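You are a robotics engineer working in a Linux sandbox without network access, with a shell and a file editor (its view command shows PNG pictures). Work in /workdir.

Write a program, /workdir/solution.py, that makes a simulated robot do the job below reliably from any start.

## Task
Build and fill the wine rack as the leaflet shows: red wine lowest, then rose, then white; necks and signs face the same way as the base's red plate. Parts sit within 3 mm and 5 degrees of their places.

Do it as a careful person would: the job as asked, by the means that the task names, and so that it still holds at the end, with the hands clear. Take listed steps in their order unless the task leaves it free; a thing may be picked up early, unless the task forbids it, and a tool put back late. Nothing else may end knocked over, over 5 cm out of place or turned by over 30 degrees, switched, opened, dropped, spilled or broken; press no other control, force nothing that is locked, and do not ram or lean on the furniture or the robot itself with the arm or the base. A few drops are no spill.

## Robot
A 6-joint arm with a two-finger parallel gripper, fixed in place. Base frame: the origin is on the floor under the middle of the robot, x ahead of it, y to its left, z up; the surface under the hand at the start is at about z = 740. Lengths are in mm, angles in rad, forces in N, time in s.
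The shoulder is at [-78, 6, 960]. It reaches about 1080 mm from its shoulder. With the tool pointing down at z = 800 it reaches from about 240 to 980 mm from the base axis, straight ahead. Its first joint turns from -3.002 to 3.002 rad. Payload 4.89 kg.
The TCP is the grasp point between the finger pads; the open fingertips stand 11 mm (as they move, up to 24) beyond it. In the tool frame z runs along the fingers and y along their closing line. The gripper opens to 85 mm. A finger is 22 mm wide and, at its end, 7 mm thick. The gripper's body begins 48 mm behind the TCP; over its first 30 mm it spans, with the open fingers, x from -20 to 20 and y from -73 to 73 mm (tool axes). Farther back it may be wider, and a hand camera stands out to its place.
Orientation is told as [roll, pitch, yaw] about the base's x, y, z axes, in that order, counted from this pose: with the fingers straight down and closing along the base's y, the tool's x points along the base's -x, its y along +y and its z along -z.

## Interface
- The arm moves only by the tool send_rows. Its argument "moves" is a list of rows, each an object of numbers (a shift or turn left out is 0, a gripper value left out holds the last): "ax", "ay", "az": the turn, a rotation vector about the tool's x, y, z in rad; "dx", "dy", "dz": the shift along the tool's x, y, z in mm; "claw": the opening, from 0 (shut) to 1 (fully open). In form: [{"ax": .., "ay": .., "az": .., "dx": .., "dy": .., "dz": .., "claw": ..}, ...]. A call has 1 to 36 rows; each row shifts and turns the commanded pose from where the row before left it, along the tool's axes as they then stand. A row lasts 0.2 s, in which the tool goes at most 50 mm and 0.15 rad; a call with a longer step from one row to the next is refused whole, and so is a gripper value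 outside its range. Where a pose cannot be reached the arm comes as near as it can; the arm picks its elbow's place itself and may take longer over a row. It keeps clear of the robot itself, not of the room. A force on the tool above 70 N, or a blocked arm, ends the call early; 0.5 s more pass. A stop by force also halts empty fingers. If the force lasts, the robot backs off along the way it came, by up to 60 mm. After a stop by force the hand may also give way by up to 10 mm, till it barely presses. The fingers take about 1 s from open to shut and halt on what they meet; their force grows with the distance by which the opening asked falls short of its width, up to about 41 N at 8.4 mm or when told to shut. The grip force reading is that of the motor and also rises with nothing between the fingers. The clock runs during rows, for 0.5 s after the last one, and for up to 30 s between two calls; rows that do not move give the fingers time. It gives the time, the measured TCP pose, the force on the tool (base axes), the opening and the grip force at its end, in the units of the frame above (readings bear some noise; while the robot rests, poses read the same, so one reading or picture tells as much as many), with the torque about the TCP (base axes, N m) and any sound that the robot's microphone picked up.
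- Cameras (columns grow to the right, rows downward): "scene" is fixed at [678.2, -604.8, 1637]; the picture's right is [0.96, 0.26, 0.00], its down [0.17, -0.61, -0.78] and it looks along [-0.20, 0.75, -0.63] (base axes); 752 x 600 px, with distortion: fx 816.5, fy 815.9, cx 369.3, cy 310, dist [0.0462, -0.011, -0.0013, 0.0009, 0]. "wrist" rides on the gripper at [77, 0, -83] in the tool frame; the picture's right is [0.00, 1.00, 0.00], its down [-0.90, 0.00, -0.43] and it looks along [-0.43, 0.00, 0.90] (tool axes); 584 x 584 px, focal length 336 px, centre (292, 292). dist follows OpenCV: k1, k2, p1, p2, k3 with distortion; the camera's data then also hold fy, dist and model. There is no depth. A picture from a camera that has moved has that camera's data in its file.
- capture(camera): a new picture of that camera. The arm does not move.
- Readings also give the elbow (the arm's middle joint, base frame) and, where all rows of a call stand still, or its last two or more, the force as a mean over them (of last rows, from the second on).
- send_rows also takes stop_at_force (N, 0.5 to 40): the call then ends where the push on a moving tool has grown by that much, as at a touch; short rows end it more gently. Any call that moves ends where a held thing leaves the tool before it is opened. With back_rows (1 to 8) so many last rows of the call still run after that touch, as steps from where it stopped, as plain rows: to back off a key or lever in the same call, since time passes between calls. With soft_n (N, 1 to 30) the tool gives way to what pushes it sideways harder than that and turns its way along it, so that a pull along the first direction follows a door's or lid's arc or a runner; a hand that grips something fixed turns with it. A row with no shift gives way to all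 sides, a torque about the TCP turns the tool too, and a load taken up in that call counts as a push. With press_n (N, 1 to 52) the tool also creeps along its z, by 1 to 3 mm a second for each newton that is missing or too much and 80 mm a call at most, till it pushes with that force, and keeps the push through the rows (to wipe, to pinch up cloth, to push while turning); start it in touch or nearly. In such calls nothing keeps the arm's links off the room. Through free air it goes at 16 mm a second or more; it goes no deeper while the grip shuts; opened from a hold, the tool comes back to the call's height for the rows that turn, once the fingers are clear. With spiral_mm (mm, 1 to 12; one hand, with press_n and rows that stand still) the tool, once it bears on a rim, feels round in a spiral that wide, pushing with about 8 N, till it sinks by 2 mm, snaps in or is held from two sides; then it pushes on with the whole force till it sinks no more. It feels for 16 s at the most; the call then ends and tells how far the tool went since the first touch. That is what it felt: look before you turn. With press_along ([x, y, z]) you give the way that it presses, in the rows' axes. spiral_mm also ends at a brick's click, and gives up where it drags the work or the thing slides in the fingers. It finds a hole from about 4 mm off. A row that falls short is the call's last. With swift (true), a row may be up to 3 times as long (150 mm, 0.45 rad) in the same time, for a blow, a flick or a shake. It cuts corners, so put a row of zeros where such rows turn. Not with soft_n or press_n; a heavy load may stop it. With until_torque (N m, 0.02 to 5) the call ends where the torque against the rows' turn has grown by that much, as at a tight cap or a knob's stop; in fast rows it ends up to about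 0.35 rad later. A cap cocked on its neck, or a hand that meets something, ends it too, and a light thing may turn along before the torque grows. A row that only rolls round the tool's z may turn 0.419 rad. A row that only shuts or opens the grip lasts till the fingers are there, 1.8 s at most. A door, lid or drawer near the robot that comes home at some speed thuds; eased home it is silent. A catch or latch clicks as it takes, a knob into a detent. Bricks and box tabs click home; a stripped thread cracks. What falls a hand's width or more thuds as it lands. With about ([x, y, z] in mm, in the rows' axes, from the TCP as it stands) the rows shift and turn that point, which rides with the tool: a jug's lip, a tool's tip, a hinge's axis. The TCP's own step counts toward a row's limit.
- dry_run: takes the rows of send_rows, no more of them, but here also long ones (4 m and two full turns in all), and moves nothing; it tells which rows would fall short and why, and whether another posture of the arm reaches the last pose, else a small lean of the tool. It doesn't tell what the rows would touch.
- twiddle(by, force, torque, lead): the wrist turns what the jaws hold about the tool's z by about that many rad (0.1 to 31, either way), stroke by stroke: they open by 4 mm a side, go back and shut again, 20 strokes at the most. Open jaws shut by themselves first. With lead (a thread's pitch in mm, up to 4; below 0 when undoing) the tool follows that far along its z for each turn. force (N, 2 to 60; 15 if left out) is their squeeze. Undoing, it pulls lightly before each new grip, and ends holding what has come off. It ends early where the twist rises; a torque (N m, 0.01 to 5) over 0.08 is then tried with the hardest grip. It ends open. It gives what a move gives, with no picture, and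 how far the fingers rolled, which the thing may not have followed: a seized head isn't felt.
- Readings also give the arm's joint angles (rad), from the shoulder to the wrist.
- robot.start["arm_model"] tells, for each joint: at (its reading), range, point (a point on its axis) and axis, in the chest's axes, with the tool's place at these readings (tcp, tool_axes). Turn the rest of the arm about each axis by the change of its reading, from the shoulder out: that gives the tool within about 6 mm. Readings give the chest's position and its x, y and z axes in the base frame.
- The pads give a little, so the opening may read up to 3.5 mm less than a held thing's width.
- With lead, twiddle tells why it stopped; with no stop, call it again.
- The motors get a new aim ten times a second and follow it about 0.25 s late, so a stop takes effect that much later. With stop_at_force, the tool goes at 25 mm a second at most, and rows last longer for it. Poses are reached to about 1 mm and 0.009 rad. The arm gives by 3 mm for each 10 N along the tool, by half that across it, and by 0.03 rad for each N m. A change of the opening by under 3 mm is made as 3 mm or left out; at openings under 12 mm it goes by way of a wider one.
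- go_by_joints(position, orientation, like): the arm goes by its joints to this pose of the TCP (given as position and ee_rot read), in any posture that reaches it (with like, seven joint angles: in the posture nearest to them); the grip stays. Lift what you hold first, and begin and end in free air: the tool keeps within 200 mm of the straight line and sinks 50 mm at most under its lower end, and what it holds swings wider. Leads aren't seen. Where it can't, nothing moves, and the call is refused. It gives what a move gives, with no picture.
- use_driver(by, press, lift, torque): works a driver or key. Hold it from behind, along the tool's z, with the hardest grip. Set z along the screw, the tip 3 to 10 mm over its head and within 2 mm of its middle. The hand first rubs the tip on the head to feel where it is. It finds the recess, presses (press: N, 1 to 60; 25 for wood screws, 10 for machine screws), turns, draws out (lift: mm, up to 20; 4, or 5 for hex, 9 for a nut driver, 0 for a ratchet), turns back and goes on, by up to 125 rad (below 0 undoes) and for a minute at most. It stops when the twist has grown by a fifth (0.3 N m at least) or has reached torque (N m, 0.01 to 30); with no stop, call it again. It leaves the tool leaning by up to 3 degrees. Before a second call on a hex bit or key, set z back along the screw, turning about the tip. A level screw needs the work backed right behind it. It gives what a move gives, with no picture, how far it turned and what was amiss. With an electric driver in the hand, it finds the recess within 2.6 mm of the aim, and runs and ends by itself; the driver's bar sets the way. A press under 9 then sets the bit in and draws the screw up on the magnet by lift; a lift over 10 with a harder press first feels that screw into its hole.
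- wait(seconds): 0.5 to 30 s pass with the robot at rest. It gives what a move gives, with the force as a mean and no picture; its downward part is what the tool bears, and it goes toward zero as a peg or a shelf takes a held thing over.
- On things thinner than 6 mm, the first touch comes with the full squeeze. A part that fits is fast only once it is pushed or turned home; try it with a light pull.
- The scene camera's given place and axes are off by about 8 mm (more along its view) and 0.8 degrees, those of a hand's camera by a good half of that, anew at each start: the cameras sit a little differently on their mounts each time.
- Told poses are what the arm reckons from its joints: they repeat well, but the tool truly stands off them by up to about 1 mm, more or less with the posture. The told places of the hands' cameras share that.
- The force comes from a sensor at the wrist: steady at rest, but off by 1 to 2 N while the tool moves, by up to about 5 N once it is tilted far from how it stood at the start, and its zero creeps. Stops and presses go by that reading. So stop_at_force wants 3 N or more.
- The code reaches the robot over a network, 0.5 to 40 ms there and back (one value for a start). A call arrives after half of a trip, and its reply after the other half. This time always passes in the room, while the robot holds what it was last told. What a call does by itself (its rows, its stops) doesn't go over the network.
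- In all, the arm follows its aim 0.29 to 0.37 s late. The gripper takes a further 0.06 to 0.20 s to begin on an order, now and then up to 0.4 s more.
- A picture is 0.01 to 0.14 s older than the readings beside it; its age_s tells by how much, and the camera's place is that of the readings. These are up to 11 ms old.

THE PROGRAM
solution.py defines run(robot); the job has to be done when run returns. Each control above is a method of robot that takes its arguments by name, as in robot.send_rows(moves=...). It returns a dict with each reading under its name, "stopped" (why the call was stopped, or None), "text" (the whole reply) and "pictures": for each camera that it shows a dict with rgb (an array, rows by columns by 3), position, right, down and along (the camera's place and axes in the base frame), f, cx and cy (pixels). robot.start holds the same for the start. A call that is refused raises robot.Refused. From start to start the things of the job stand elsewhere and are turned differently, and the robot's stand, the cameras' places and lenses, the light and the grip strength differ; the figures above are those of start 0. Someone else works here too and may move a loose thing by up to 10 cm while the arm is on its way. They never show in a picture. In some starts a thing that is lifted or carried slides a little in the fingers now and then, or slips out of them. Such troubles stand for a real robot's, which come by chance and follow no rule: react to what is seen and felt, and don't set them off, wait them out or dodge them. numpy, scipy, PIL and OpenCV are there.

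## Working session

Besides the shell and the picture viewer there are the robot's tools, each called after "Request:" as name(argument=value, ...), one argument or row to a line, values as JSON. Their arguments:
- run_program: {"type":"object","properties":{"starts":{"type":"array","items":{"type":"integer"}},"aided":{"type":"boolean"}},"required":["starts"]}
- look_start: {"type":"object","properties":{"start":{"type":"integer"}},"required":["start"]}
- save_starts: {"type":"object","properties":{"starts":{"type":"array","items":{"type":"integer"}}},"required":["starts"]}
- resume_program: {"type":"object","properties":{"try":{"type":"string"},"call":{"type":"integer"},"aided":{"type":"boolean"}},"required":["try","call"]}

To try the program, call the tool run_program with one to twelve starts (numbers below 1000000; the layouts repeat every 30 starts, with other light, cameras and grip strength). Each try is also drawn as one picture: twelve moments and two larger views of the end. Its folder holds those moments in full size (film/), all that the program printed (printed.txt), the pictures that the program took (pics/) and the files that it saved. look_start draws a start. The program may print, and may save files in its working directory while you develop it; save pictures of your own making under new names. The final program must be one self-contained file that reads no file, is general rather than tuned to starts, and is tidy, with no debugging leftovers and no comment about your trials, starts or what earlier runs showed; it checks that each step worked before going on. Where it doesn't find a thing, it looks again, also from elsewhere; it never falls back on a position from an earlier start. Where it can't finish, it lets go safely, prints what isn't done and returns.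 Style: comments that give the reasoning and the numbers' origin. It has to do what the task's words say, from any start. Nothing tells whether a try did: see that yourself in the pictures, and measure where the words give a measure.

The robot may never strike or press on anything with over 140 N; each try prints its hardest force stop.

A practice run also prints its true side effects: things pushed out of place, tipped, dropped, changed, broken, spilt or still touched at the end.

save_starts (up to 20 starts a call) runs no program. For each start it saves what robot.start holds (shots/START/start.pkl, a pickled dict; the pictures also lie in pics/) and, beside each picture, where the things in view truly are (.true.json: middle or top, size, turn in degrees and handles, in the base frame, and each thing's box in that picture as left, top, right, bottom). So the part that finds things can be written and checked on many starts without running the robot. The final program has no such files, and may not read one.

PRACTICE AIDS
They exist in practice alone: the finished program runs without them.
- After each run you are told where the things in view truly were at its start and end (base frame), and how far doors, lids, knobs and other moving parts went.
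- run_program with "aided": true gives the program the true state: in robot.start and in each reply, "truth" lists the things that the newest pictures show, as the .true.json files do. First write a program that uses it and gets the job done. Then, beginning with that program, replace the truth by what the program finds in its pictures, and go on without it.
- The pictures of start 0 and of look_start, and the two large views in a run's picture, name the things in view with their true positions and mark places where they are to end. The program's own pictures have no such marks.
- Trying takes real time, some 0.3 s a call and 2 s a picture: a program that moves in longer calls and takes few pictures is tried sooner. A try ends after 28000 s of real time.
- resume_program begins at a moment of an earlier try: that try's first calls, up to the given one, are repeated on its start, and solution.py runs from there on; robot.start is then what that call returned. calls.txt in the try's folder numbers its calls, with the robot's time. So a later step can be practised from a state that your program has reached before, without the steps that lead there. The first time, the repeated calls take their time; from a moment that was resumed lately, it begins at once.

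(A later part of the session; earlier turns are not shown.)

```bash
cd /workdir && cat src/85_plan.py src/90_job.py
```

```text
# ---------------------------------------------------------------- the leaflet

LEVEL_PITCH, RAIL_Z, BOARD_Z, BOTTLE_Z = 78.0, 24.0, 48.0, 72.0  # from the notches' and cradles' depths
BOTTLE_FOOT_Y = 102.0  # measured in the leaflet's drawing from above


def leaflet_steps(base):
    """The kinds of part in their order, each with its place in the base's axes (front is -y).

    Of two like parts the farther goes first, so that the hand need not reach over the other.
    """
    far = 1.0 if base.pose[:3, 0] @ (base.middle - HUB) > 0 else -1.0
    steps = []
    for level, wine in enumerate(WINES):
        z = level * LEVEL_PITCH
        steps += [("oak rail", level_frame(0, RAIL_Y, z + RAIL_Z, 0)),
                  ("dark rail", level_frame(0, -RAIL_Y, z + RAIL_Z, 0))]
        steps += [(wine, frame((side * CRADLE_X, BOTTLE_FOOT_Y, z + BOTTLE_Z), turn(EX * np.pi / 2)))
                  for side in (far, -far)]
        steps += [("side board", level_frame(side * BOARD_X, 0, z + BOARD_Z, np.pi / 2)) for side in (far, -far)]
    top = len(WINES) * LEVEL_PITCH + RAIL_Z
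    return steps + [("black sign", level_frame(0, RAIL_Y, top, 0)), ("red sign", level_frame(0, -RAIL_Y, top, 0))]


# ---------------------------------------------------------------- grasps

BACK = 85.0  # the empty hand comes in from this far along its fingers
LEAVE = 45.0  # and draws back this far after letting go
HOVER = 34.0  # a part is measured this high over its place; the deepest joint overlaps by 20 mm
# The tool's pose in the part's axes as the hand comes in, and once the pads have squared the part.
Grasp = collections.namedtuple("Grasp", "cost pose held opening width")


def pinch(cost, centre, axes, opening, width, roll=0.0):
    """A grasp with the pads' working middle, 12 mm beyond the TCP, at this point."""
    rolled = turn(EX * roll) @ axes
    return Grasp(cost, frame(centre - 12 * rolled[:, 2], rolled), frame(centre - 12 * axes[:, 2], axes), opening, width)


def bar_grasps(thing):
    """Across the thickness, from above, with the camera toward -x: it sees about 95 mm along a held bar."""
    if "sign" in thing.kind:  # a sign has no notch on top, so its end must show
        places = [(-30, 0), (-48, 1), (-66, 3), (48, 6)][:3]
    elif thing.kind == "side board":
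        places = [(0, 0), (-25, 1), (12, 1)]
    else:  # a rail is full height only between its cradles and beside its notches
        places = [(0, 0), (-70, 4)]
    # Beyond the reach of the upright hand it leans over the bar, which then tips into the pads.
    styles = [(10, 29, 0, 0), (4, 23, 0, 2.5)] + [
        (7, (THICK + 24 * np.sin(roll)) / np.cos(roll) + 9, side * roll, 4 + 10 * roll)
        for roll in np.radians([12, 22, 32, 40]) for side in (-1, 1)]
    for (x, extra), lean, (deep, opening, roll, odd) in itertools.product(
            places, np.radians([0, 15, -15, 30, -30, 45, -45]), styles):
        if roll == 0 or abs(lean) < 0.3:
            grasp = pinch(extra + odd + 4 * abs(lean), np.array([x, 0, thing.high[2] - deep]),
                          turn(EY * lean) @ DOWN, opening, THICK, roll)
            yield grasp
            if "sign" in thing.kind:
                yield grasp._replace(pose=HALF_TURN @ grasp.pose, held=HALF_TURN @ grasp.held)


def body_grasps():
    """Across a bottle's body near its centre of weight, at an angle to its axis.

    The steeper the angle, the higher the grasp must be for the palm to pass the shoulder.
    The camera is on the side where the bottle slants away from it.
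    """
    for angle, z, cost in [(90, 80, 0), (76, 84, 0.2), (62, 88, 0.4), (53, 96, 1.2), (45, 100, 2), (104, 76, 0.5), (118, 72, 1)]:
        for side in (0, 1):
            if angle <= 90 if side == 0 else angle >= 90:
                axes = turn(-EY * np.radians(angle)) @ DOWN @ turn(EZ * np.pi * side)
                yield pinch(cost, z * EZ + 9 * axes[:, 2], axes, 74, 2 * BOTTLE_R)


def cap_grasps():
    """Only to move a standing bottle, whose weight then hangs below the pads."""
    for angle in np.radians([0, 15, 30, 45]):
        yield pinch(3 * angle, 166 * EZ, turn(-EY * angle) @ DOWN, 50, 2 * CAP_R)


def cleat_grasps():
    """On a cleat of the base, with the fingertips 3 mm over its plate."""
    for y, lean in itertools.product((0, 25, -25), np.radians([0, 20, -20])):
        for axes in (turn(EZ * yaw) @ turn(EY * lean) @ DOWN for yaw in (np.pi / 2, -np.pi / 2)):
            yield pinch(abs(y) / 25 + 4 * abs(lean), np.array([BOARD_X, y, PLATE + 15 + 10 * abs(lean)]), axes, 30, THICK)


def grasps(thing):
    found = body_grasps() if thing.is_bottle else cleat_grasps() if thing.kind == "base" else bar_grasps(thing)
    return sorted(found, key=lambda grasp: grasp.cost)


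def alike(thing):
    """The turns about its own z that leave a part as it was."""
    if thing.is_bottle:
        return [frame(axes=turn(EZ * angle)) for angle in np.radians(np.arange(0, 360, 12))]
    return [np.eye(4)] if "sign" in thing.kind else [np.eye(4), HALF_TURN]


def backed(tool, by):
    return shifted(tool, -by * tool[:3, 2])


def release_opening(width):
    return width + 11


# ---------------------------------------------------------------- choosing the next move

# A stretch of a move: its cost, the loose things in its way, and the room that it needs.
Leg = collections.namedtuple("Leg", "cost blockers sweep")
NO_LEG = Leg(np.inf, [], None)
# A part's move to a goal pose; `place` is set if that is in the rack.
Move = collections.namedtuple("Move", "cost part grasp goal place legs", defaults=(None,) * 4 + ((),))
NO_MOVE = Move(np.inf)
DETOUR = 9.0  # the cost of an extra move, on the scale on which a 15 degree lean costs 1


class Planner(Scout):
    """Chooses what to move next, by which grasp, and where to."""

    def __init__(self, robot):
        super().__init__(robot)
        self.shunned = []  # tool poses that were tried and failed
        self.in_reach = {}  # parts that the full rack leaves within reach, with the pose checked

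    @property
    def fixed(self):
        return self.rack + [t for t in self.things if t.kind == "leaflet"]

    @property
    def loose(self):
        fixed = self.fixed
        return [t for t in self.things if t not in fixed]

    def leg(self, tool, back, opening, part, fixed, loose, margin=0.0):
        """The cost of coming to a tool pose along the fingers and leaving it upward, or the reverse."""
        if tool[2, 2] > 0.02 or any(gap(tool, other) < (8, 0) and gap(tool, other)[1] < 0.1 for other in self.shunned):
            return NO_LEG
        along = straight(tool, -back * tool[:3, 2])
        up = along and straight(tool, HOVER * EZ)
        if not up:
            return NO_LEG
        path = along + up[1:]
        sweep = Sweep(path, opening)
        room = sweep.to_room(self.table)
        for thing in fixed:
            room = room if room < margin or thing is part else min(room, sweep.to(thing))
        if room < margin:
            return NO_LEG
        rooms = {thing: sweep.to(thing) for thing in loose if thing is not part}
        blockers = [thing for thing in rooms if rooms[thing] < 0]
        room = min([room] + [r for r in rooms.values() if r >= 0])
        return Leg(max(0, 9 - room) / 3 + max(map(strain, path)) + DETOUR * len(blockers), blockers, sweep)

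    def best_put(self, part, goal, held, width, fixed, loose):
        """The best leg to set a part at the goal, and the turn of the part that it takes."""
        best = (NO_LEG, None)
        for spin in alike(part):
            tool = goal @ spin @ held
            level = 4 * abs(tool[2, 1])  # a level grip lets go evenly
            if level < best[0].cost:
                leg = self.leg(tool, LEAVE, release_opening(width), part, fixed, loose)
                if leg.cost + level < best[0].cost:
                    best = (leg._replace(cost=leg.cost + level), spin)
        return best

    def best_pick(self, part, grasp, fixed, loose, margin=0.0):
        """The best leg to take a part by a grasp, and that grasp as turned for it."""
        best = (NO_LEG, None)
        for spin in alike(part):
            tool = part.pose @ spin @ grasp.pose
            level = 4 * abs(tool[2, 1]) * part.is_bottle
            if level < best[0].cost:
                leg = self.leg(tool, BACK, grasp.opening, part, fixed, loose, margin)
                if leg.cost + level < best[0].cost:
                    best = (leg._replace(cost=leg.cost + level), grasp._replace(pose=spin @ grasp.pose, held=spin @ grasp.held))
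        return best

    def best_move(self, parts, goal, options, picks=None):
        """The cheapest move of one of the parts to the goal; `picks` keeps results for further goals."""
        best, fixed, loose, picks = NO_MOVE, self.fixed, self.loose, {} if picks is None else picks
        for (k, grasp), part in itertools.product(enumerate(options), parts):
            bias = grasp.cost + (2.0 if part in self.in_reach else 0.0)  # use up first what the rack would shut off
            if bias >= best.cost:
                continue
            if (k, part) not in picks:
                picks[k, part] = self.best_pick(part, grasp, fixed, loose)
            pick, turned = picks[k, part]
            if bias + pick.cost < best.cost:
                put, _ = self.best_put(part, goal, grasp.held, grasp.width, fixed, loose)
                there = [t for t in loose if t is not part and t.distance(apply(goal, load_points(part.kind))).min() < 3]
                cost = bias + pick.cost + put.cost + DETOUR * len(there)
                if cost < best.cost:
                    best = Move(cost, part, turned, goal, None, (pick, put._replace(blockers=put.blockers + there)))
        return best

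    def can_take(self, part, options, rack, margin=5.0):
        """Whether a part can be taken at all with the rack built so far."""
        fixed = rack + [t for t in self.things if t.kind == "leaflet"]
        return any(self.leg(part.pose @ spin @ grasp.pose, BACK, grasp.opening, part, fixed, [], margin).cost < 4
                   for grasp in options for spin in alike(part)[::2 if part.is_bottle else 1])

    def rack_after(self, steps):
        return self.rack + [Thing(kind, self.base.pose @ place) for kind, place in steps]

    def free_spots(self, part, lying):
        """Poses on the table for a part, the roomiest and handiest first."""
        low, cell = self.table.hull.min(0), 10.0
        grid = np.dstack(np.meshgrid(*[np.arange(a, b, cell) for a, b in zip(low, self.table.hull.max(0))], indexing="ij"))
        points = np.dstack([grid, np.full(grid.shape[:2], self.table.z + 15)])
        inside = np.array([self.table.inside(p) for p in grid.reshape(-1, 2)]).reshape(grid.shape[:2])
        clear = np.min([inside - (40 if lying else 10)] + [t.distance(points) - (45 if t is self.base else 0)
                                                          for t in self.things if t is not part], 0)
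        rest = frame((-BOTTLE_LENGTH / 2, 0, BOTTLE_R), turn(EY * np.pi / 2)) if lying else np.eye(4)
        yaws = [0.0] if part.is_bottle and not lying else np.radians(np.arange(0, 360 if lying or "sign" in part.kind else 180, 30))
        centres = grid[::3, ::3].reshape(-1, 2)
        reach = norm(centres - HUB[:2])
        scored = []
        for yaw in yaws:
            pose = level_frame(0, 0, self.table.z, yaw) @ rest
            cells = np.round((centres[:, None] + apply(pose, load_points(part.kind))[:, :2] - low) / cell).astype(int)
            room = clear[tuple(np.clip(cells, 0, np.array(clear.shape) - 1).transpose(2, 0, 1))].min(1)
            score = np.where((room > 24) & (reach > 380) & (reach < 900), np.minimum(room, 90) - 0.15 * np.abs(reach - 620), -np.inf)
            for _ in range(12 if len(yaws) > 1 else 40):
                k = score.argmax()
                if score[k] > -np.inf:
                    scored.append((score[k], shifted(pose, [*centres[k], 0])))
                    score[norm(centres - centres[k]) < 65] = -np.inf
        return [pose for _, pose in sorted(scored, key=lambda item: -item[0])]

    def move_aside(self, part, options, good, lying=False):
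        """A move of the part to a free spot of which `good` approves."""
        best, picks, tried = NO_MOVE, {}, 0
        for spot in self.free_spots(part, lying):
            move = self.best_move([part], spot, options, picks)
            if all(pick.cost == np.inf for pick, _ in picks.values()):
                break
            if move.cost < best.cost - 1 and good(Thing(part.kind, spot)):
                best = move
            tried += best.cost < np.inf
            if tried > 12 or (tried and not best.legs[1].blockers):
                break
        return best

    def stow(self, part, steps, sweeps=()):
        """A move of the part to where it is out of these sweeps' way and stays within reach."""
        full = self.rack_after(steps)
        handy = [grasp for grasp in grasps(part) if grasp.cost < 2.5]

        def good(thing):
            return all(sweep.to(thing) > 10 for sweep in sweeps) and self.can_take(thing, handy, full, 10)

        by_cap = part.is_bottle and part.upright
        return self.move_aside(part, list(cap_grasps()) if by_cap else grasps(part), good, part.is_bottle and not by_cap)

    def bottle_detour(self, parts, goal, steps):
        """A standing bottle may not allow the grasp that its place needs: lay it down, or stand it elsewhere."""
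        fixed, loose, options = self.fixed, self.loose, grasps(parts[0])
        finals = sorted(((grasp.cost + self.best_put(parts[0], goal, grasp.held, grasp.width, fixed, loose)[0].cost, grasp)
                         for grasp in options), key=lambda item: item[0])
        if finals[0][0] == np.inf:
            return NO_MOVE
        handy = [grasp for cost, grasp in finals if cost < finals[0][0] + 3]
        moves = [NO_MOVE]
        for part in [t for t in parts if t.upright]:
            others = [t for t in loose if t is not part]

            def takes(thing, among):
                return any(self.best_pick(thing, grasp, fixed + others, [], 3)[0].cost < 3 for grasp in among)

            laid = self.move_aside(part, options, lambda thing: takes(thing, handy), lying=True)
            moves.append(laid._replace(cost=laid.cost + DETOUR + finals[0][0]))
            if laid.cost > DETOUR:
                stood = self.move_aside(part, list(cap_grasps()), lambda thing: takes(thing, options))
                moves.append(stood._replace(cost=stood.cost + 2 * DETOUR + finals[0][0]))
        return min(moves, key=lambda move: move.cost)

    def base_move(self, steps):
        """The shortest drag of the base that brings all its places within reach; None if they are."""
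        base, loose = self.base, self.loose
        upper = [(Thing(kind, np.eye(4)), place) for kind, place in steps[-8:] if kind not in WINES]
        leaflet = [t for t in self.things if t.kind == "leaflet"]

        def serves(pose):
            return all(any(grasp.cost + self.best_put(part, pose @ place, grasp.held, grasp.width, leaflet, [])[0].cost < 5
                           for grasp in grasps(part) if grasp.cost < 4) for part, place in upper[::-1])

        if serves(base.pose):
            return None
        best = NO_MOVE
        for angle in bearing(base.middle) + np.pi + np.radians([0, 20, -20, 40, -40, 60, -60]):
            way = np.array([np.cos(angle), np.sin(angle), 0])
            far = next((d for d in range(25, 351, 25) if serves(shifted(base.pose, d * way))), None)
            if far is None or min(map(self.table.inside, base.corners() + far * way)) < 20:
                continue
            track = Track(np.vstack([apply(base.pose, load_points("base")) + d * way for d in range(25, far + 1, 25)]))
            if any(track.to(t) < 0 for t in leaflet):
                continue
            blockers = [t for t in loose if track.to(t) < 0]
            goal = shifted(base.pose, far * way)
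            for grasp in grasps(base):
                if far / 50 + DETOUR * len(blockers) + grasp.cost >= best.cost:
                    break
                pick, turned = self.best_pick(base, grasp, leaflet, loose)
                put = self.leg(goal @ turned.held, LEAVE, grasp.opening, base, leaflet, loose) if turned else NO_LEG
                cost = far / 50 + DETOUR * len(blockers) + grasp.cost + pick.cost + put.cost
                if cost < best.cost:
                    best = Move(cost, base, turned, goal, None, (pick, put, Leg(0, blockers, track)))
        return best

    def endangered(self, steps):
        """A later part that the next step would put out of reach, if there is one."""
        for part in self.loose:
            if part in self.in_reach and gap(self.in_reach[part], part.pose)[0] < 5:
                continue
            self.in_reach.pop(part, None)
            options = (list(cap_grasps()) if part.is_bottle and part.upright else []) + grasps(part)
            last = max([k for k, step in enumerate(steps) if step[0] == part.kind], default=0)
            if self.can_take(part, options, self.rack_after(steps[:last])):
                self.in_reach[part] = part.pose
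            elif (part.kind != steps[0][0] and not self.can_take(part, options, self.rack_after(steps[:1]))
                  and self.can_take(part, options, self.rack, 0)):
                yield part

    def next_move(self, steps):
        """The next move toward the first of these steps, which may be one that only prepares it."""
        kind, place = steps[0]
        move = None if self.built else self.base_move(steps)
        if move is None or move.cost == np.inf:
            early = (self.stow(part, steps) for part in list(self.endangered(steps)))
            move = next((move for move in early if move.cost < np.inf), None)
        if move is None:
            goal = self.base.pose @ place
            parts = [t for t in self.loose if t.kind == kind]
            parts = [t for t in parts if self.base.distance(t.middle * [1, 1, 0] + self.base.middle * EZ) < 10] or parts
            move = self.best_move(parts, goal, grasps(parts[0]))._replace(place=place)
            if parts[0].is_bottle and move.cost > DETOUR + 2:
                move = min(move, self.bottle_detour(parts, goal, steps), key=lambda move: move.cost)
        sweeps = []
        for _ in range(4):
            blockers = [thing for leg in move.legs for thing in leg.blockers]
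            if not blockers:
                return move
            sweeps += [leg.sweep for leg in move.legs]
            move = self.stow(blockers[0], steps, sweeps)
        return NO_MOVE


class Track:
    """The room that the base needs as it is dragged, with 10 mm to spare."""

    def __init__(self, points):
        self.points = points

    def to(self, thing):
        return thing.distance(self.points).min() - 10


# ---------------------------------------------------------------- doing the job

IN_HAND = np.array([3, 0.7, 2, 0.004, 0.04, 0.004])  # a part can slide and turn along the pads, hardly across
TRIES = 14  # moves and setbacks allowed for one step of the leaflet


class GiveUp(Exception):
    """The job cannot be finished."""


class Builder(Planner):
    """Carries out the planner's moves and checks each stage."""

    def holds(self, width):
        return -4.5 < self.arm.opening - width < 2  # the pads give by up to 3.5 mm

    def pick(self, part, grasp):
        """Looks from above, then from close by, feels its way in and lifts the part."""
        near = joints_for(backed(part.pose @ grasp.pose, BACK))
        inward = unit((HUB - part.middle) * [1, 1, 0])
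        views = self.view_of(part.middle, 70 * inward + (self.table.z + 380 - part.middle[2]) * EZ, near)
        self.confirm(part, views)
        self.inspect(views)
        if not self.travel(backed(part.pose @ grasp.pose, BACK), grasp.opening):
            self.shunned.append(part.pose @ grasp.pose)
            raise Setback(f"no way to the {part.kind}")
        self.confirm(part, views + [self.look()])
        tool = part.pose @ grasp.pose
        self.arm.line(backed(tool, BACK - 25))
        met = self.arm.feel(tool)
        if not met:
            self.arm.grip(0)
        print("   gripped", met, self.arm.opening, self.arm.reading["grasp_force"], self.arm.force, np.round(gap(tool, self.arm.pose), 3))  #DEV
        if met or not self.holds(grasp.width):
            self.arm.grip(grasp.opening)
            self.arm.line(backed(tool, BACK), pace=0.3)
            self.shunned.append(tool)
            raise Setback(f"the grip on the {part.kind} failed", part.middle)
        if part is not self.base:
            self.things.remove(part)
            self.load = (part, inverse(grasp.held))
            self.arm.line(shifted(self.arm.pose, HOVER * EZ), pace=0.2)
            print("   lifted", self.arm.opening, self.arm.force, self.arm.reading["ft_torque"])  #DEV

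    def measure_grip(self, view):
        """Fits the held part in a picture."""
        part, axes = self.load[0], view.tool[:3, :3]
        expected = Thing(part.kind, part.pose)
        refine([[part]], [view], [], IN_HAND, axes, widths=(4, 2.5, 1.5, 1))
        share, count = support(part, [view], [])
        if share < 0.75:
            first, part.pose = part.pose, expected.pose
            snap([part], [view], [], {0: 14, 2: 12, 4: 0.12}, axes)
            refine([[part]], [view], [], IN_HAND, axes)
            print("   snap", share, support(part, [view], []))  #DEV
            if support(part, [view], [])[0] < share:
                part.pose = first
        print("   in hand", round(share, 2), count, np.round(axes.T @ (part.middle - expected.middle), 2), np.round(axes.T @ turn_of(part.pose[:3, :3] @ expected.pose[:3, :3].T), 3))  #DEV
        self.load = (part, inverse(view.tool) @ part.pose)

    def put(self, goal, place, width):
        """Sets the held part down at a goal pose, which for a place in the rack follows the base."""
        part = self.load[0]
        leg, spin = self.best_put(part, goal, inverse(self.load[1]), width, self.fixed, self.loose)
        if spin is None or leg.blockers:
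            raise Setback(f"no room to set the {part.kind} down")

        def tool(height):
            target = goal if place is None else self.base.pose @ place
            return shifted(target @ spin @ inverse(self.load[1]), height * EZ)

        if not self.travel(tool(HOVER)):
            self.shunned.append(tool(0))
            raise Setback(f"no way to set the {part.kind} down")
        for _ in range(3):
            view = self.look()
            self.measure_grip(view)
            if place is not None:
                self.confirm(self.base, [view])
            print("   off", np.round(tool(HOVER)[:3, 3] - self.arm.pose[:3, 3], 2), round(gap(tool(HOVER), self.arm.pose)[1], 4))  #DEV
            self.arm.line(tool(26), pace=0.2)
            stopped = self.arm.feel(tool(-4), 2.0, 8)
            high = self.arm.pose[2, 3] - tool(0)[2, 3]
            print("   down", bool(stopped), np.round(self.arm.pose[:3, 3] - tool(0)[:3, 3], 2), self.arm.force, self.arm.reading["ft_torque"])  #DEV
            if high < 3.5:
                break
            self.arm.line(tool(HOVER), pace=0.2)
        else:
            raise Setback(f"the {part.kind} does not go home")
        self.arm.grip(release_opening(width))
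        part.pose = tool(0) @ self.load[1]
        self.load = None
        self.things.append(part)
        self.arm.line(backed(self.arm.pose, LEAVE), pace=0.3)
        views = self.view_of(part.middle, 260 * EZ)
        if place is None:
            self.confirm(part, views)
            return
        self.built[part] = place @ spin
        self.confirm(self.base, views)
        nominal = Thing(part.kind, part.pose)
        found = self.locate([part], views, IN_PLACE)
        axes = self.base.pose[:3, :3]
        print("   sits", found, np.round(axes.T @ (part.middle - nominal.middle), 2), np.round(axes.T @ turn_of(part.pose[:3, :3] @ nominal.pose[:3, :3].T), 3))  #DEV
        part.pose = nominal.pose

    def drag(self, goal, grasp):
        """Slides the base over the table by its cleat."""
        self.arm.line(shifted(self.arm.pose, (goal[:3, 3] - self.base.pose[:3, 3]) * [1, 1, 0]), pace=0.15)
        self.base.pose = goal
        self.arm.grip(grasp.opening)
        self.arm.line(backed(self.arm.pose, LEAVE), pace=0.3)
        self.confirm(self.base, self.view_of(self.base.middle, 330 * EZ))

    def advance(self, steps):
        """Makes one move toward the first of these steps."""
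        for thing in [t for t in self.things if t is self.base or t.kind == steps[0][0]]:
            self.ensure_faced(thing)
        move = self.next_move(steps)
        if move.cost == np.inf:
            raise GiveUp(f"there is no way to set the {steps[0][0]} in its place")
        print(" ==", len(self.built), move.part.kind, move.place is not None, "t", round(self.arm.reading["clock"]), "cost", round(move.cost, 2), round(move.grasp.cost, 2))  #DEV
        self.pick(move.part, move.grasp)
        if move.part is self.base:
            self.drag(move.goal, move.grasp)
        else:
            self.put(move.goal, move.place, move.grasp.width)

    def recover(self, setback):
        place = setback.args[1] if len(setback.args) > 1 else None
        if self.load:
            self.arm.grip(0)
            if self.arm.opening > 8:
                raise GiveUp("setback with load")
            place, self.load = self.arm.pose[:3, 3], None
        if place is not None:
            self.arm.line(backed(self.arm.pose, 20))
            self.search(place)
            if self.missing():
                raise GiveUp(f"not found: {self.missing()}")

    def build(self):
        self.take_stock()
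        if self.missing():
            raise GiveUp(f"not found: {self.missing()}")
        self.ensure_faced(self.base)
        steps = leaflet_steps(self.base)
        for done in range(len(steps)):
            for _ in range(TRIES):
                try:
                    self.advance(steps[done:])
                except Setback as setback:
                    print(setback.args[0], len(self.built), self.arm.pose[:3, 3].round(), self.arm.opening)
                    self.recover(setback)
                if len(self.built) > done:
                    break
            else:
                raise GiveUp(f"the {steps[done][0]} could not be set in its place")


def run(robot):
    builder = Builder(robot)
    try:
        builder.build()
    except GiveUp as reason:
        print(f"Not done: {reason}")
```

```bash
cd /workdir && cat wrap.py dev.py mkres.py cases.py lg.sh t10.py fake.py x2.py
```

```text
# ---- DEV wrapper
import pickle as _pk, time as _tm, traceback as _tb
np.set_printoptions(precision=3, suppress=True, linewidth=200, legacy="1.25")
_run, _print, _B = run, print, Builder
_log, _cur = open("log.txt", "w"), {}
def print(*a, **k):
    _print(*a, file=_log); _log.flush()
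    if not str(a[0]).startswith(" "): _print(*a)
class Builder(_B):
    def __init__(self, robot):
        super().__init__(robot); _cur["b"] = self
def _state():
    b = _cur.get("b")
    if b is None: return None
    return dict(things=[(t.kind, t.pose.copy(), b.built.get(t), t.faced) for t in b.things], load=b.load and (b.load[0].kind, b.load[1].copy()),
                lens=(b.lens.offset.copy(), b.lens.doubt), hull=b.table.hull, tone=b.table.tone)
class _R:
    def __init__(self, r): self.r, self.start, self.Refused, self.n, self.f = r, r.start, r.Refused, 0, open("rec.pkl", "wb"); self.last = r.start
    def __getattr__(self, name):
        def call(**k):
            st = _state(); out = getattr(self.r, name)(**k); self.n += 1
            rec = dict(n=self.n, name=name, state=st)
            if name == "capture":
                p = dict(out["pictures"][k["camera"]]); p["rgb"] = cv2.imencode(".png", np.ascontiguousarray(p["rgb"]))[1]
                rec.update(picture=p, opening=self.last["gripper_width"]); _print("  #", self.n, file=_log)
            else:
                self.last = out; rec.update(args=k, reading={a: b for a, b in out.items() if a != "pictures"})
                if out["stopped"]: _print("  #", self.n, "stopped:", out["stopped"], file=_log)
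            _pk.dump(rec, self.f); self.f.flush()
            return out
        return call
def run(robot):
    t0 = _tm.time()
    try: _run(_R(robot))
    except Exception: print("CRASH " + _tb.format_exc()[-700:])
    print("real s", round(_tm.time() - t0), "cpu", round(_tm.process_time()))
import pickle,glob,time,sys
exec(''.join(open(f).read() for f in sorted(glob.glob('/workdir/src/*.py'))))
np.set_printoptions(precision=3,suppress=True,linewidth=200,legacy="1.25")
from tr import truth
NAMES={'rack base':'base','dark neck rail':'dark rail','oak bottle rail':'oak rail','pale side board':'side board','red wine quarter bottle':'red wine','rose wine quarter bottle':'rose wine','white wine quarter bottle':'white wine','price sign':'red sign'}
def true_things(s):
    return [Thing(NAMES[t['name']],level_frame(*t['centre'][:2],740,np.radians(t['yaw']))) for t in truth(s%30)]
def survey_views(d):
    lens=Lens(); return lens,[View(c,r['gripper_width'],lens) for c,r in pickle.load(open(d+'/shots.pkl','rb'))]
def draw(v,things,scale=2,others=None,mask=True,gain=1.3):
    im=cv2.resize(np.clip(v.rgb[:,:,::-1]*gain,0,255).astype('u1'),None,fx=scale,fy=scale,interpolation=cv2.INTER_CUBIC)
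    for t in things:
        P,D=t.outline(v.eye,3/v.f)
        if not len(P): continue
        ok=v.sees(P,[o for o in (others or things) if o is not t],0)&~t.hides(v.eye,P+unit(v.eye-P)*1.5,-.3)
        for p in (v.pixels(P[ok])+.5)*scale-.5: cv2.circle(im,(int(p[0]*16),int(p[1]*16)),10,(255,255,0),-1,cv2.LINE_AA,4)
    if mask:
        cs,_=cv2.findContours(cv2.resize(v.free,None,fx=scale,fy=scale,interpolation=cv2.INTER_NEAREST),cv2.RETR_LIST,cv2.CHAIN_APPROX_NONE); cv2.drawContours(im,cs,-1,(0,0,255),1)
    return im
def grid(ims,n,name='v/a.png'):
    ims=ims+[ims[0]*0]*(-len(ims)%n)
    cv2.imwrite(name,np.vstack([np.hstack(ims[i:i+n]) for i in range(0,len(ims),n)]))
def records(d):
    f=open(d+'/rec.pkl','rb'); out={}
    while True:
        try: r=pickle.load(f)
        except EOFError: return out
        out[r['n']]=r
def restore(r):
    """things, load thing, view for a capture record"""
    st=r['state']; lens=Lens(); lens.offset,lens.doubt=st['lens']
    p=dict(r['picture']); p['rgb']=cv2.imdecode(p['rgb'],1); v=View(p,r['opening'],lens)
    things=[Thing(k,P) for k,P,b,f in st['things']]
    held=st['load'] and Thing(st['load'][0],v.tool@st['load'][1])
    return things,held,v
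def show(d,ns,n=3,scale=1,**k):
    R=records(d); ims=[]
    for i in ns:
        things,held,v=restore(R[i]); im=draw(v,things+([held] if held else []),scale,**k); cv2.putText(im,str(i),(5,25),0,.8,(255,255,255),2); ims.append(im)
    grid(ims,n)
def survey_of(d,first=True):
    """views of the first survey, table"""
    R=records(d); caps=[n for n in R if R[n]['name']=='capture']; lens=Lens(); vs=[]
    for n in caps:
        if R[n]['state']['things']: st=R[n]['state']; break
        p=dict(R[n]['picture']); p['rgb']=cv2.imdecode(p['rgb'],1); vs.append(View(p,R[n]['opening'],lens))
    lens.offset,lens.doubt=st['lens']; T=Table(740.)
    for v in vs: v.mask_hand(); T.learn(v)
    return T,vs,[Thing(k,P) for k,P,b,f in st['things']]
import sys,pickle,base64,zlib,glob,os
from dev import records
d,n=sys.argv[1],int(sys.argv[2]); R=records(d); st=(R.get(n+1) or R[n])['state']
assert R[n]['name']!='capture'
blob=base64.b64encode(zlib.compress(pickle.dumps(st))).decode()
tail=f'''
import base64 as _b64, zlib as _z
_ST=_pk.loads(_z.decompress(_b64.b64decode("{blob}")))
_N0={n}
_B1=Builder
class Builder(_B1):
    def __init__(self, robot):
        robot.start=dict(robot.start); real=View.__init__; learn=Table.learn
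        robot.start["pictures"]={{"wrist":None}}; View.__init__=lambda *a:None; Table.learn=lambda *a:None
        super().__init__(robot); View.__init__=real; Table.learn=learn; robot.n=_N0
        self.lens.offset,self.lens.doubt=_ST["lens"]; self.table.outline(_ST["hull"]); self.table.tone=_ST["tone"]
        self.table.samples=[np.tile(_ST["tone"],(20000,1))]
        for k,P,b,f in _ST["things"]:
            t=Thing(k,P); t.faced=f; self.things.append(t)
            if b is not None: self.built[t]=b
        if _ST["load"]: self.load=(Thing(_ST["load"][0],self.arm.pose@_ST["load"][1]),_ST["load"][1])
        self.resumed=True
    def take_stock(self):
        if self.resumed:
            self.resumed=False
            if "_first" in globals(): return _first(self)
            return self.recover(Setback("resumed",self.arm.pose[:3,3]))
        super().take_stock()
'''
src=''.join(open(f).read() for f in sorted(glob.glob('src/*.py')))+open('wrap.py').read()+tail+''.join(open(f).read() for f in sys.argv[3:])
open('solution.py','w').write(src); compile(src,'solution.py','exec')
from dev import *
import re
def cases():
    for d in sorted(glob.glob('runs/016_start*')):
        R=records(d)
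        for l in open(d+'/log.txt'):
            m=re.match(r'drop (.*?) (\d+) (\d+) (\d+) \[(.*)\]',l)
            if not m: continue
            ns=[n for n in range(int(m[3])+1,int(m[4])+1) if R[n]['name']=='capture']
            st=R[ns[0]]['state']; T=Table(740.); T.outline(st['hull']); T.tone=st['tone']
            vs=[restore(R[n])[2] for n in ns]; things=restore(R[ns[0]])[0]
            yield dict(name=d[9:]+' '+m[1],kind=m[1],views=vs,things=things,table=T,place=np.array(m[5].split(),float),dir=d,n=ns)
if __name__=='__main__':
    ims=[]
    for c in cases():
        v=c['views'][0]; im=np.clip(v.rgb[:440,40:540,::-1]*1.3,0,255).astype('u1').copy(); cv2.putText(im,c['name'],(5,25),0,.7,(255,255,255),2); ims.append(im); print(c['name'],len(c['views']))
    grid(ims,4)
#!/bin/sh
# condensed log: lg.sh dir [pattern]
grep -v '^  # [0-9]*$' $1/log.txt | grep -v 'the force on the tool changed' | grep -E "${2:-.}" | cut -c1-190
from fake import *
def setup(s):
    st=pickle.load(open(f'shots/{s%30}/start.pkl','rb')); b=Planner(Fake(st))
    T,hull,off=pickle.load(open(f'lay/{s}.pkl','rb')); b.things+=[Thing(k,p) for k,p in T]; b.table.outline(hull)
    tb=[t for t in true_things(s) if t.kind=='base'][0]; b.base.pose=tb.pose
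    return b
def ab(k): return ''.join(w[0] for w in k.split()) if k!='rose wine' else 'pw'
def sim(b):
    t0=time.time(); out=[]; steps=leaflet_steps(b.base); here=shifted(b.arm.pose,[0,0,1160-b.arm.pose[2,3]]); n=0
    while steps:
        if not any(t.kind==steps[0][0] for t in b.loose): steps=steps[1:]; continue
        m=b.next_move(steps); n+=1; tag=''
        if m.cost==np.inf or n>6:
            out.append(ab(steps[0][0])+'FAIL'); part=[t for t in b.loose if t.kind==steps[0][0]][0]; part.pose=b.base.pose@steps[0][1]; b.built[part]=steps[0][1]; steps=steps[1:]; n=0; continue
        part,g=m.part,m.grasp
        if not b.space.route(here,backed(part.pose@g.pose,BACK),g.opening,None,(188,0)): tag+='!way1'
        leg,sp=b.best_put(part,m.goal,g.held,g.width,b.fixed,b.loose)
        if part is b.base: sp=np.eye(4); tag+=f'({gap(part.pose,m.goal)[0]:.0f})'
        else:
            b.things.remove(part)
            if not b.space.route(shifted(part.pose@g.pose,HOVER*EZ),shifted(m.goal@sp@g.held,HOVER*EZ),g.width,(part,inverse(g.held)),(188,0)): tag+='!way2'
            b.things.append(part)
        here=backed(m.goal@sp@g.held,LEAVE); part.pose=m.goal@sp
        if m.place is not None: b.built[part]=m.place; steps=steps[1:]; n=0; out.append(f'{ab(part.kind)}{m.cost:.0f}{tag}')
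        else: out.append(f'[{ab(part.kind)}{"" if part.upright else "_"}{m.cost:.0f}{tag}]')
    return ' '.join(out)+f' {time.time()-t0:.0f}s'
if __name__=='__main__':
  for s in map(int,sys.argv[1:]):
    b=setup(s); print(s,round(norm(b.base.middle[:2]-HUB[:2])),sim(b),flush=True)
from dev import *
class Fake:
    """kinematic stand-in with blank pictures"""
    def __init__(s,st): s.start=st; s.P=frame(st['position'],Rotation.from_euler('xyz',st['ee_rot']).as_matrix()@DOWN); s.t=0; s.w=85.
    def send_rows(s,moves,**k):
        assert 1<=len(moves)<=36
        for m in moves:
            d=np.array([m[k] for k in('dx','dy','dz')]);a=np.array([m[k] for k in('ax','ay','az')])
            assert norm(d)<=50 and norm(a)<=.15,(d,a)
            s.P=s.P@frame(d,turn(a)); s.w=m.get('claw',s.w/85)*85
        s.t+=.2*len(moves)+.5
        return dict(position=s.P[:3,3],ee_rot=Rotation.from_matrix(s.P[:3,:3]@DOWN).as_euler('xyz'),gripper_width=s.w,stopped=None,clock=s.t,contact_force=[0,0,0])
if __name__=='__main__':
  for s in (0,4,12,29):
    st=pickle.load(open(f'shots/{s}/start.pkl','rb')); f=Fake(st); sc=Scout(f)
    lens,views=survey_views(f'runs/009_start{s+30}')
    print(sc.table.hull is not None)
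    for v in views: sc.table.learn(v)
    sc.look=lambda:(print(f.P[:3,3].round(),end=' '),views[0])[1]
    t0=time.time(); n=len(sc.survey()); print('\n',n,f.t,time.time()-t0)
def _build(self):
    import random
    self.take_stock()
    print("missing", self.missing())
    rnd=random.Random(int(abs(self.base.middle[0]*7+self.base.middle[1])))
    kinds=["side board",rnd.choice(["dark rail","dark rail","oak rail","black sign","red sign"]),rnd.choice(WINES)]
    spoiled=[]
    for kind in kinds:
        parts=[t for t in self.loose if t.kind==kind and all(norm(t.middle[:2]-p[:2])>250 for p in spoiled)]; rnd.shuffle(parts)
        for part in parts:
            best=min(((g.cost+leg.cost,k,t) for k,g in enumerate(grasps(part)[:9]) for leg,t in [self.best_pick(part,g,self.fixed,self.loose)]),key=lambda x:x[:2])
            if best[0]<8: break
        else: continue
        place=part.middle; g=best[2]
        try:
            self.pick(part,g)
            h=rnd.uniform(60,190); P=shifted(self.arm.pose,h*EZ); self.arm.line(P)
            P=shifted(P@frame(axes=turn([rnd.uniform(-.15,.15),rnd.uniform(-.15,.15),rnd.uniform(-.15,.15)])),[rnd.uniform(-12,12),rnd.uniform(-12,12),0]); self.arm.line(P)
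            self.arm.grip(85); self.load=None; self.arm.robot.wait(seconds=3)
        except Setback as e:
            print(e.args[0]); self.load=None; self.arm.grip(85)
        spoiled.append(place); n0=self.arm.robot.n
        centre,views=np.r_[place[:2],770],[]
        for angle in bearing(centre)+np.arange(5)*0.4*np.pi:
            views+=self.view_of(centre,np.array([130*np.cos(angle),130*np.sin(angle),400]))
        print("drop",kind,round(h),n0,self.arm.robot.n,place.round())
    raise GiveUp("x")
Builder.build=_build
```

```bash
cd /workdir && sed -i "s#glob.glob('runs/016_start\*')#glob.glob('runs/01[67]_start*')#" cases.py && python cases.py && ls runs | tr '\n' ' '
```

```text
start11 side board 5
start11 dark rail 5
start11 rose wine 5
start17 side board 5
start17 dark rail 5
start17 white wine 5
start2 side board 5
start2 black sign 5
start2 rose wine 5
start5 side board 5
start5 black sign 5
start6 side board 5
start6 red wine 5
start9 side board 5
start9 red sign 5
start8 dark rail 5
002_start1 004_start0 005_start0 006_start0 007_start1 008_start29 009_start30 009_start31 009_start34 009_start40 009_start42 009_start43 009_start46 009_start49 009_start54 009_start59 010_start64 010_start72 010_start84 010_start89 011_start30 011_start31 011_start34 012_start11 012_start14 012_start15 012_start17 012_start18 012_start2 012_start3 012_start5 012_start6 012_start7 012_start8 012_start9 013_start18 014_start18 015_start18 016_start11 016_start17 016_start2 016_start5 016_start6 016_start9 017_start8 
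```

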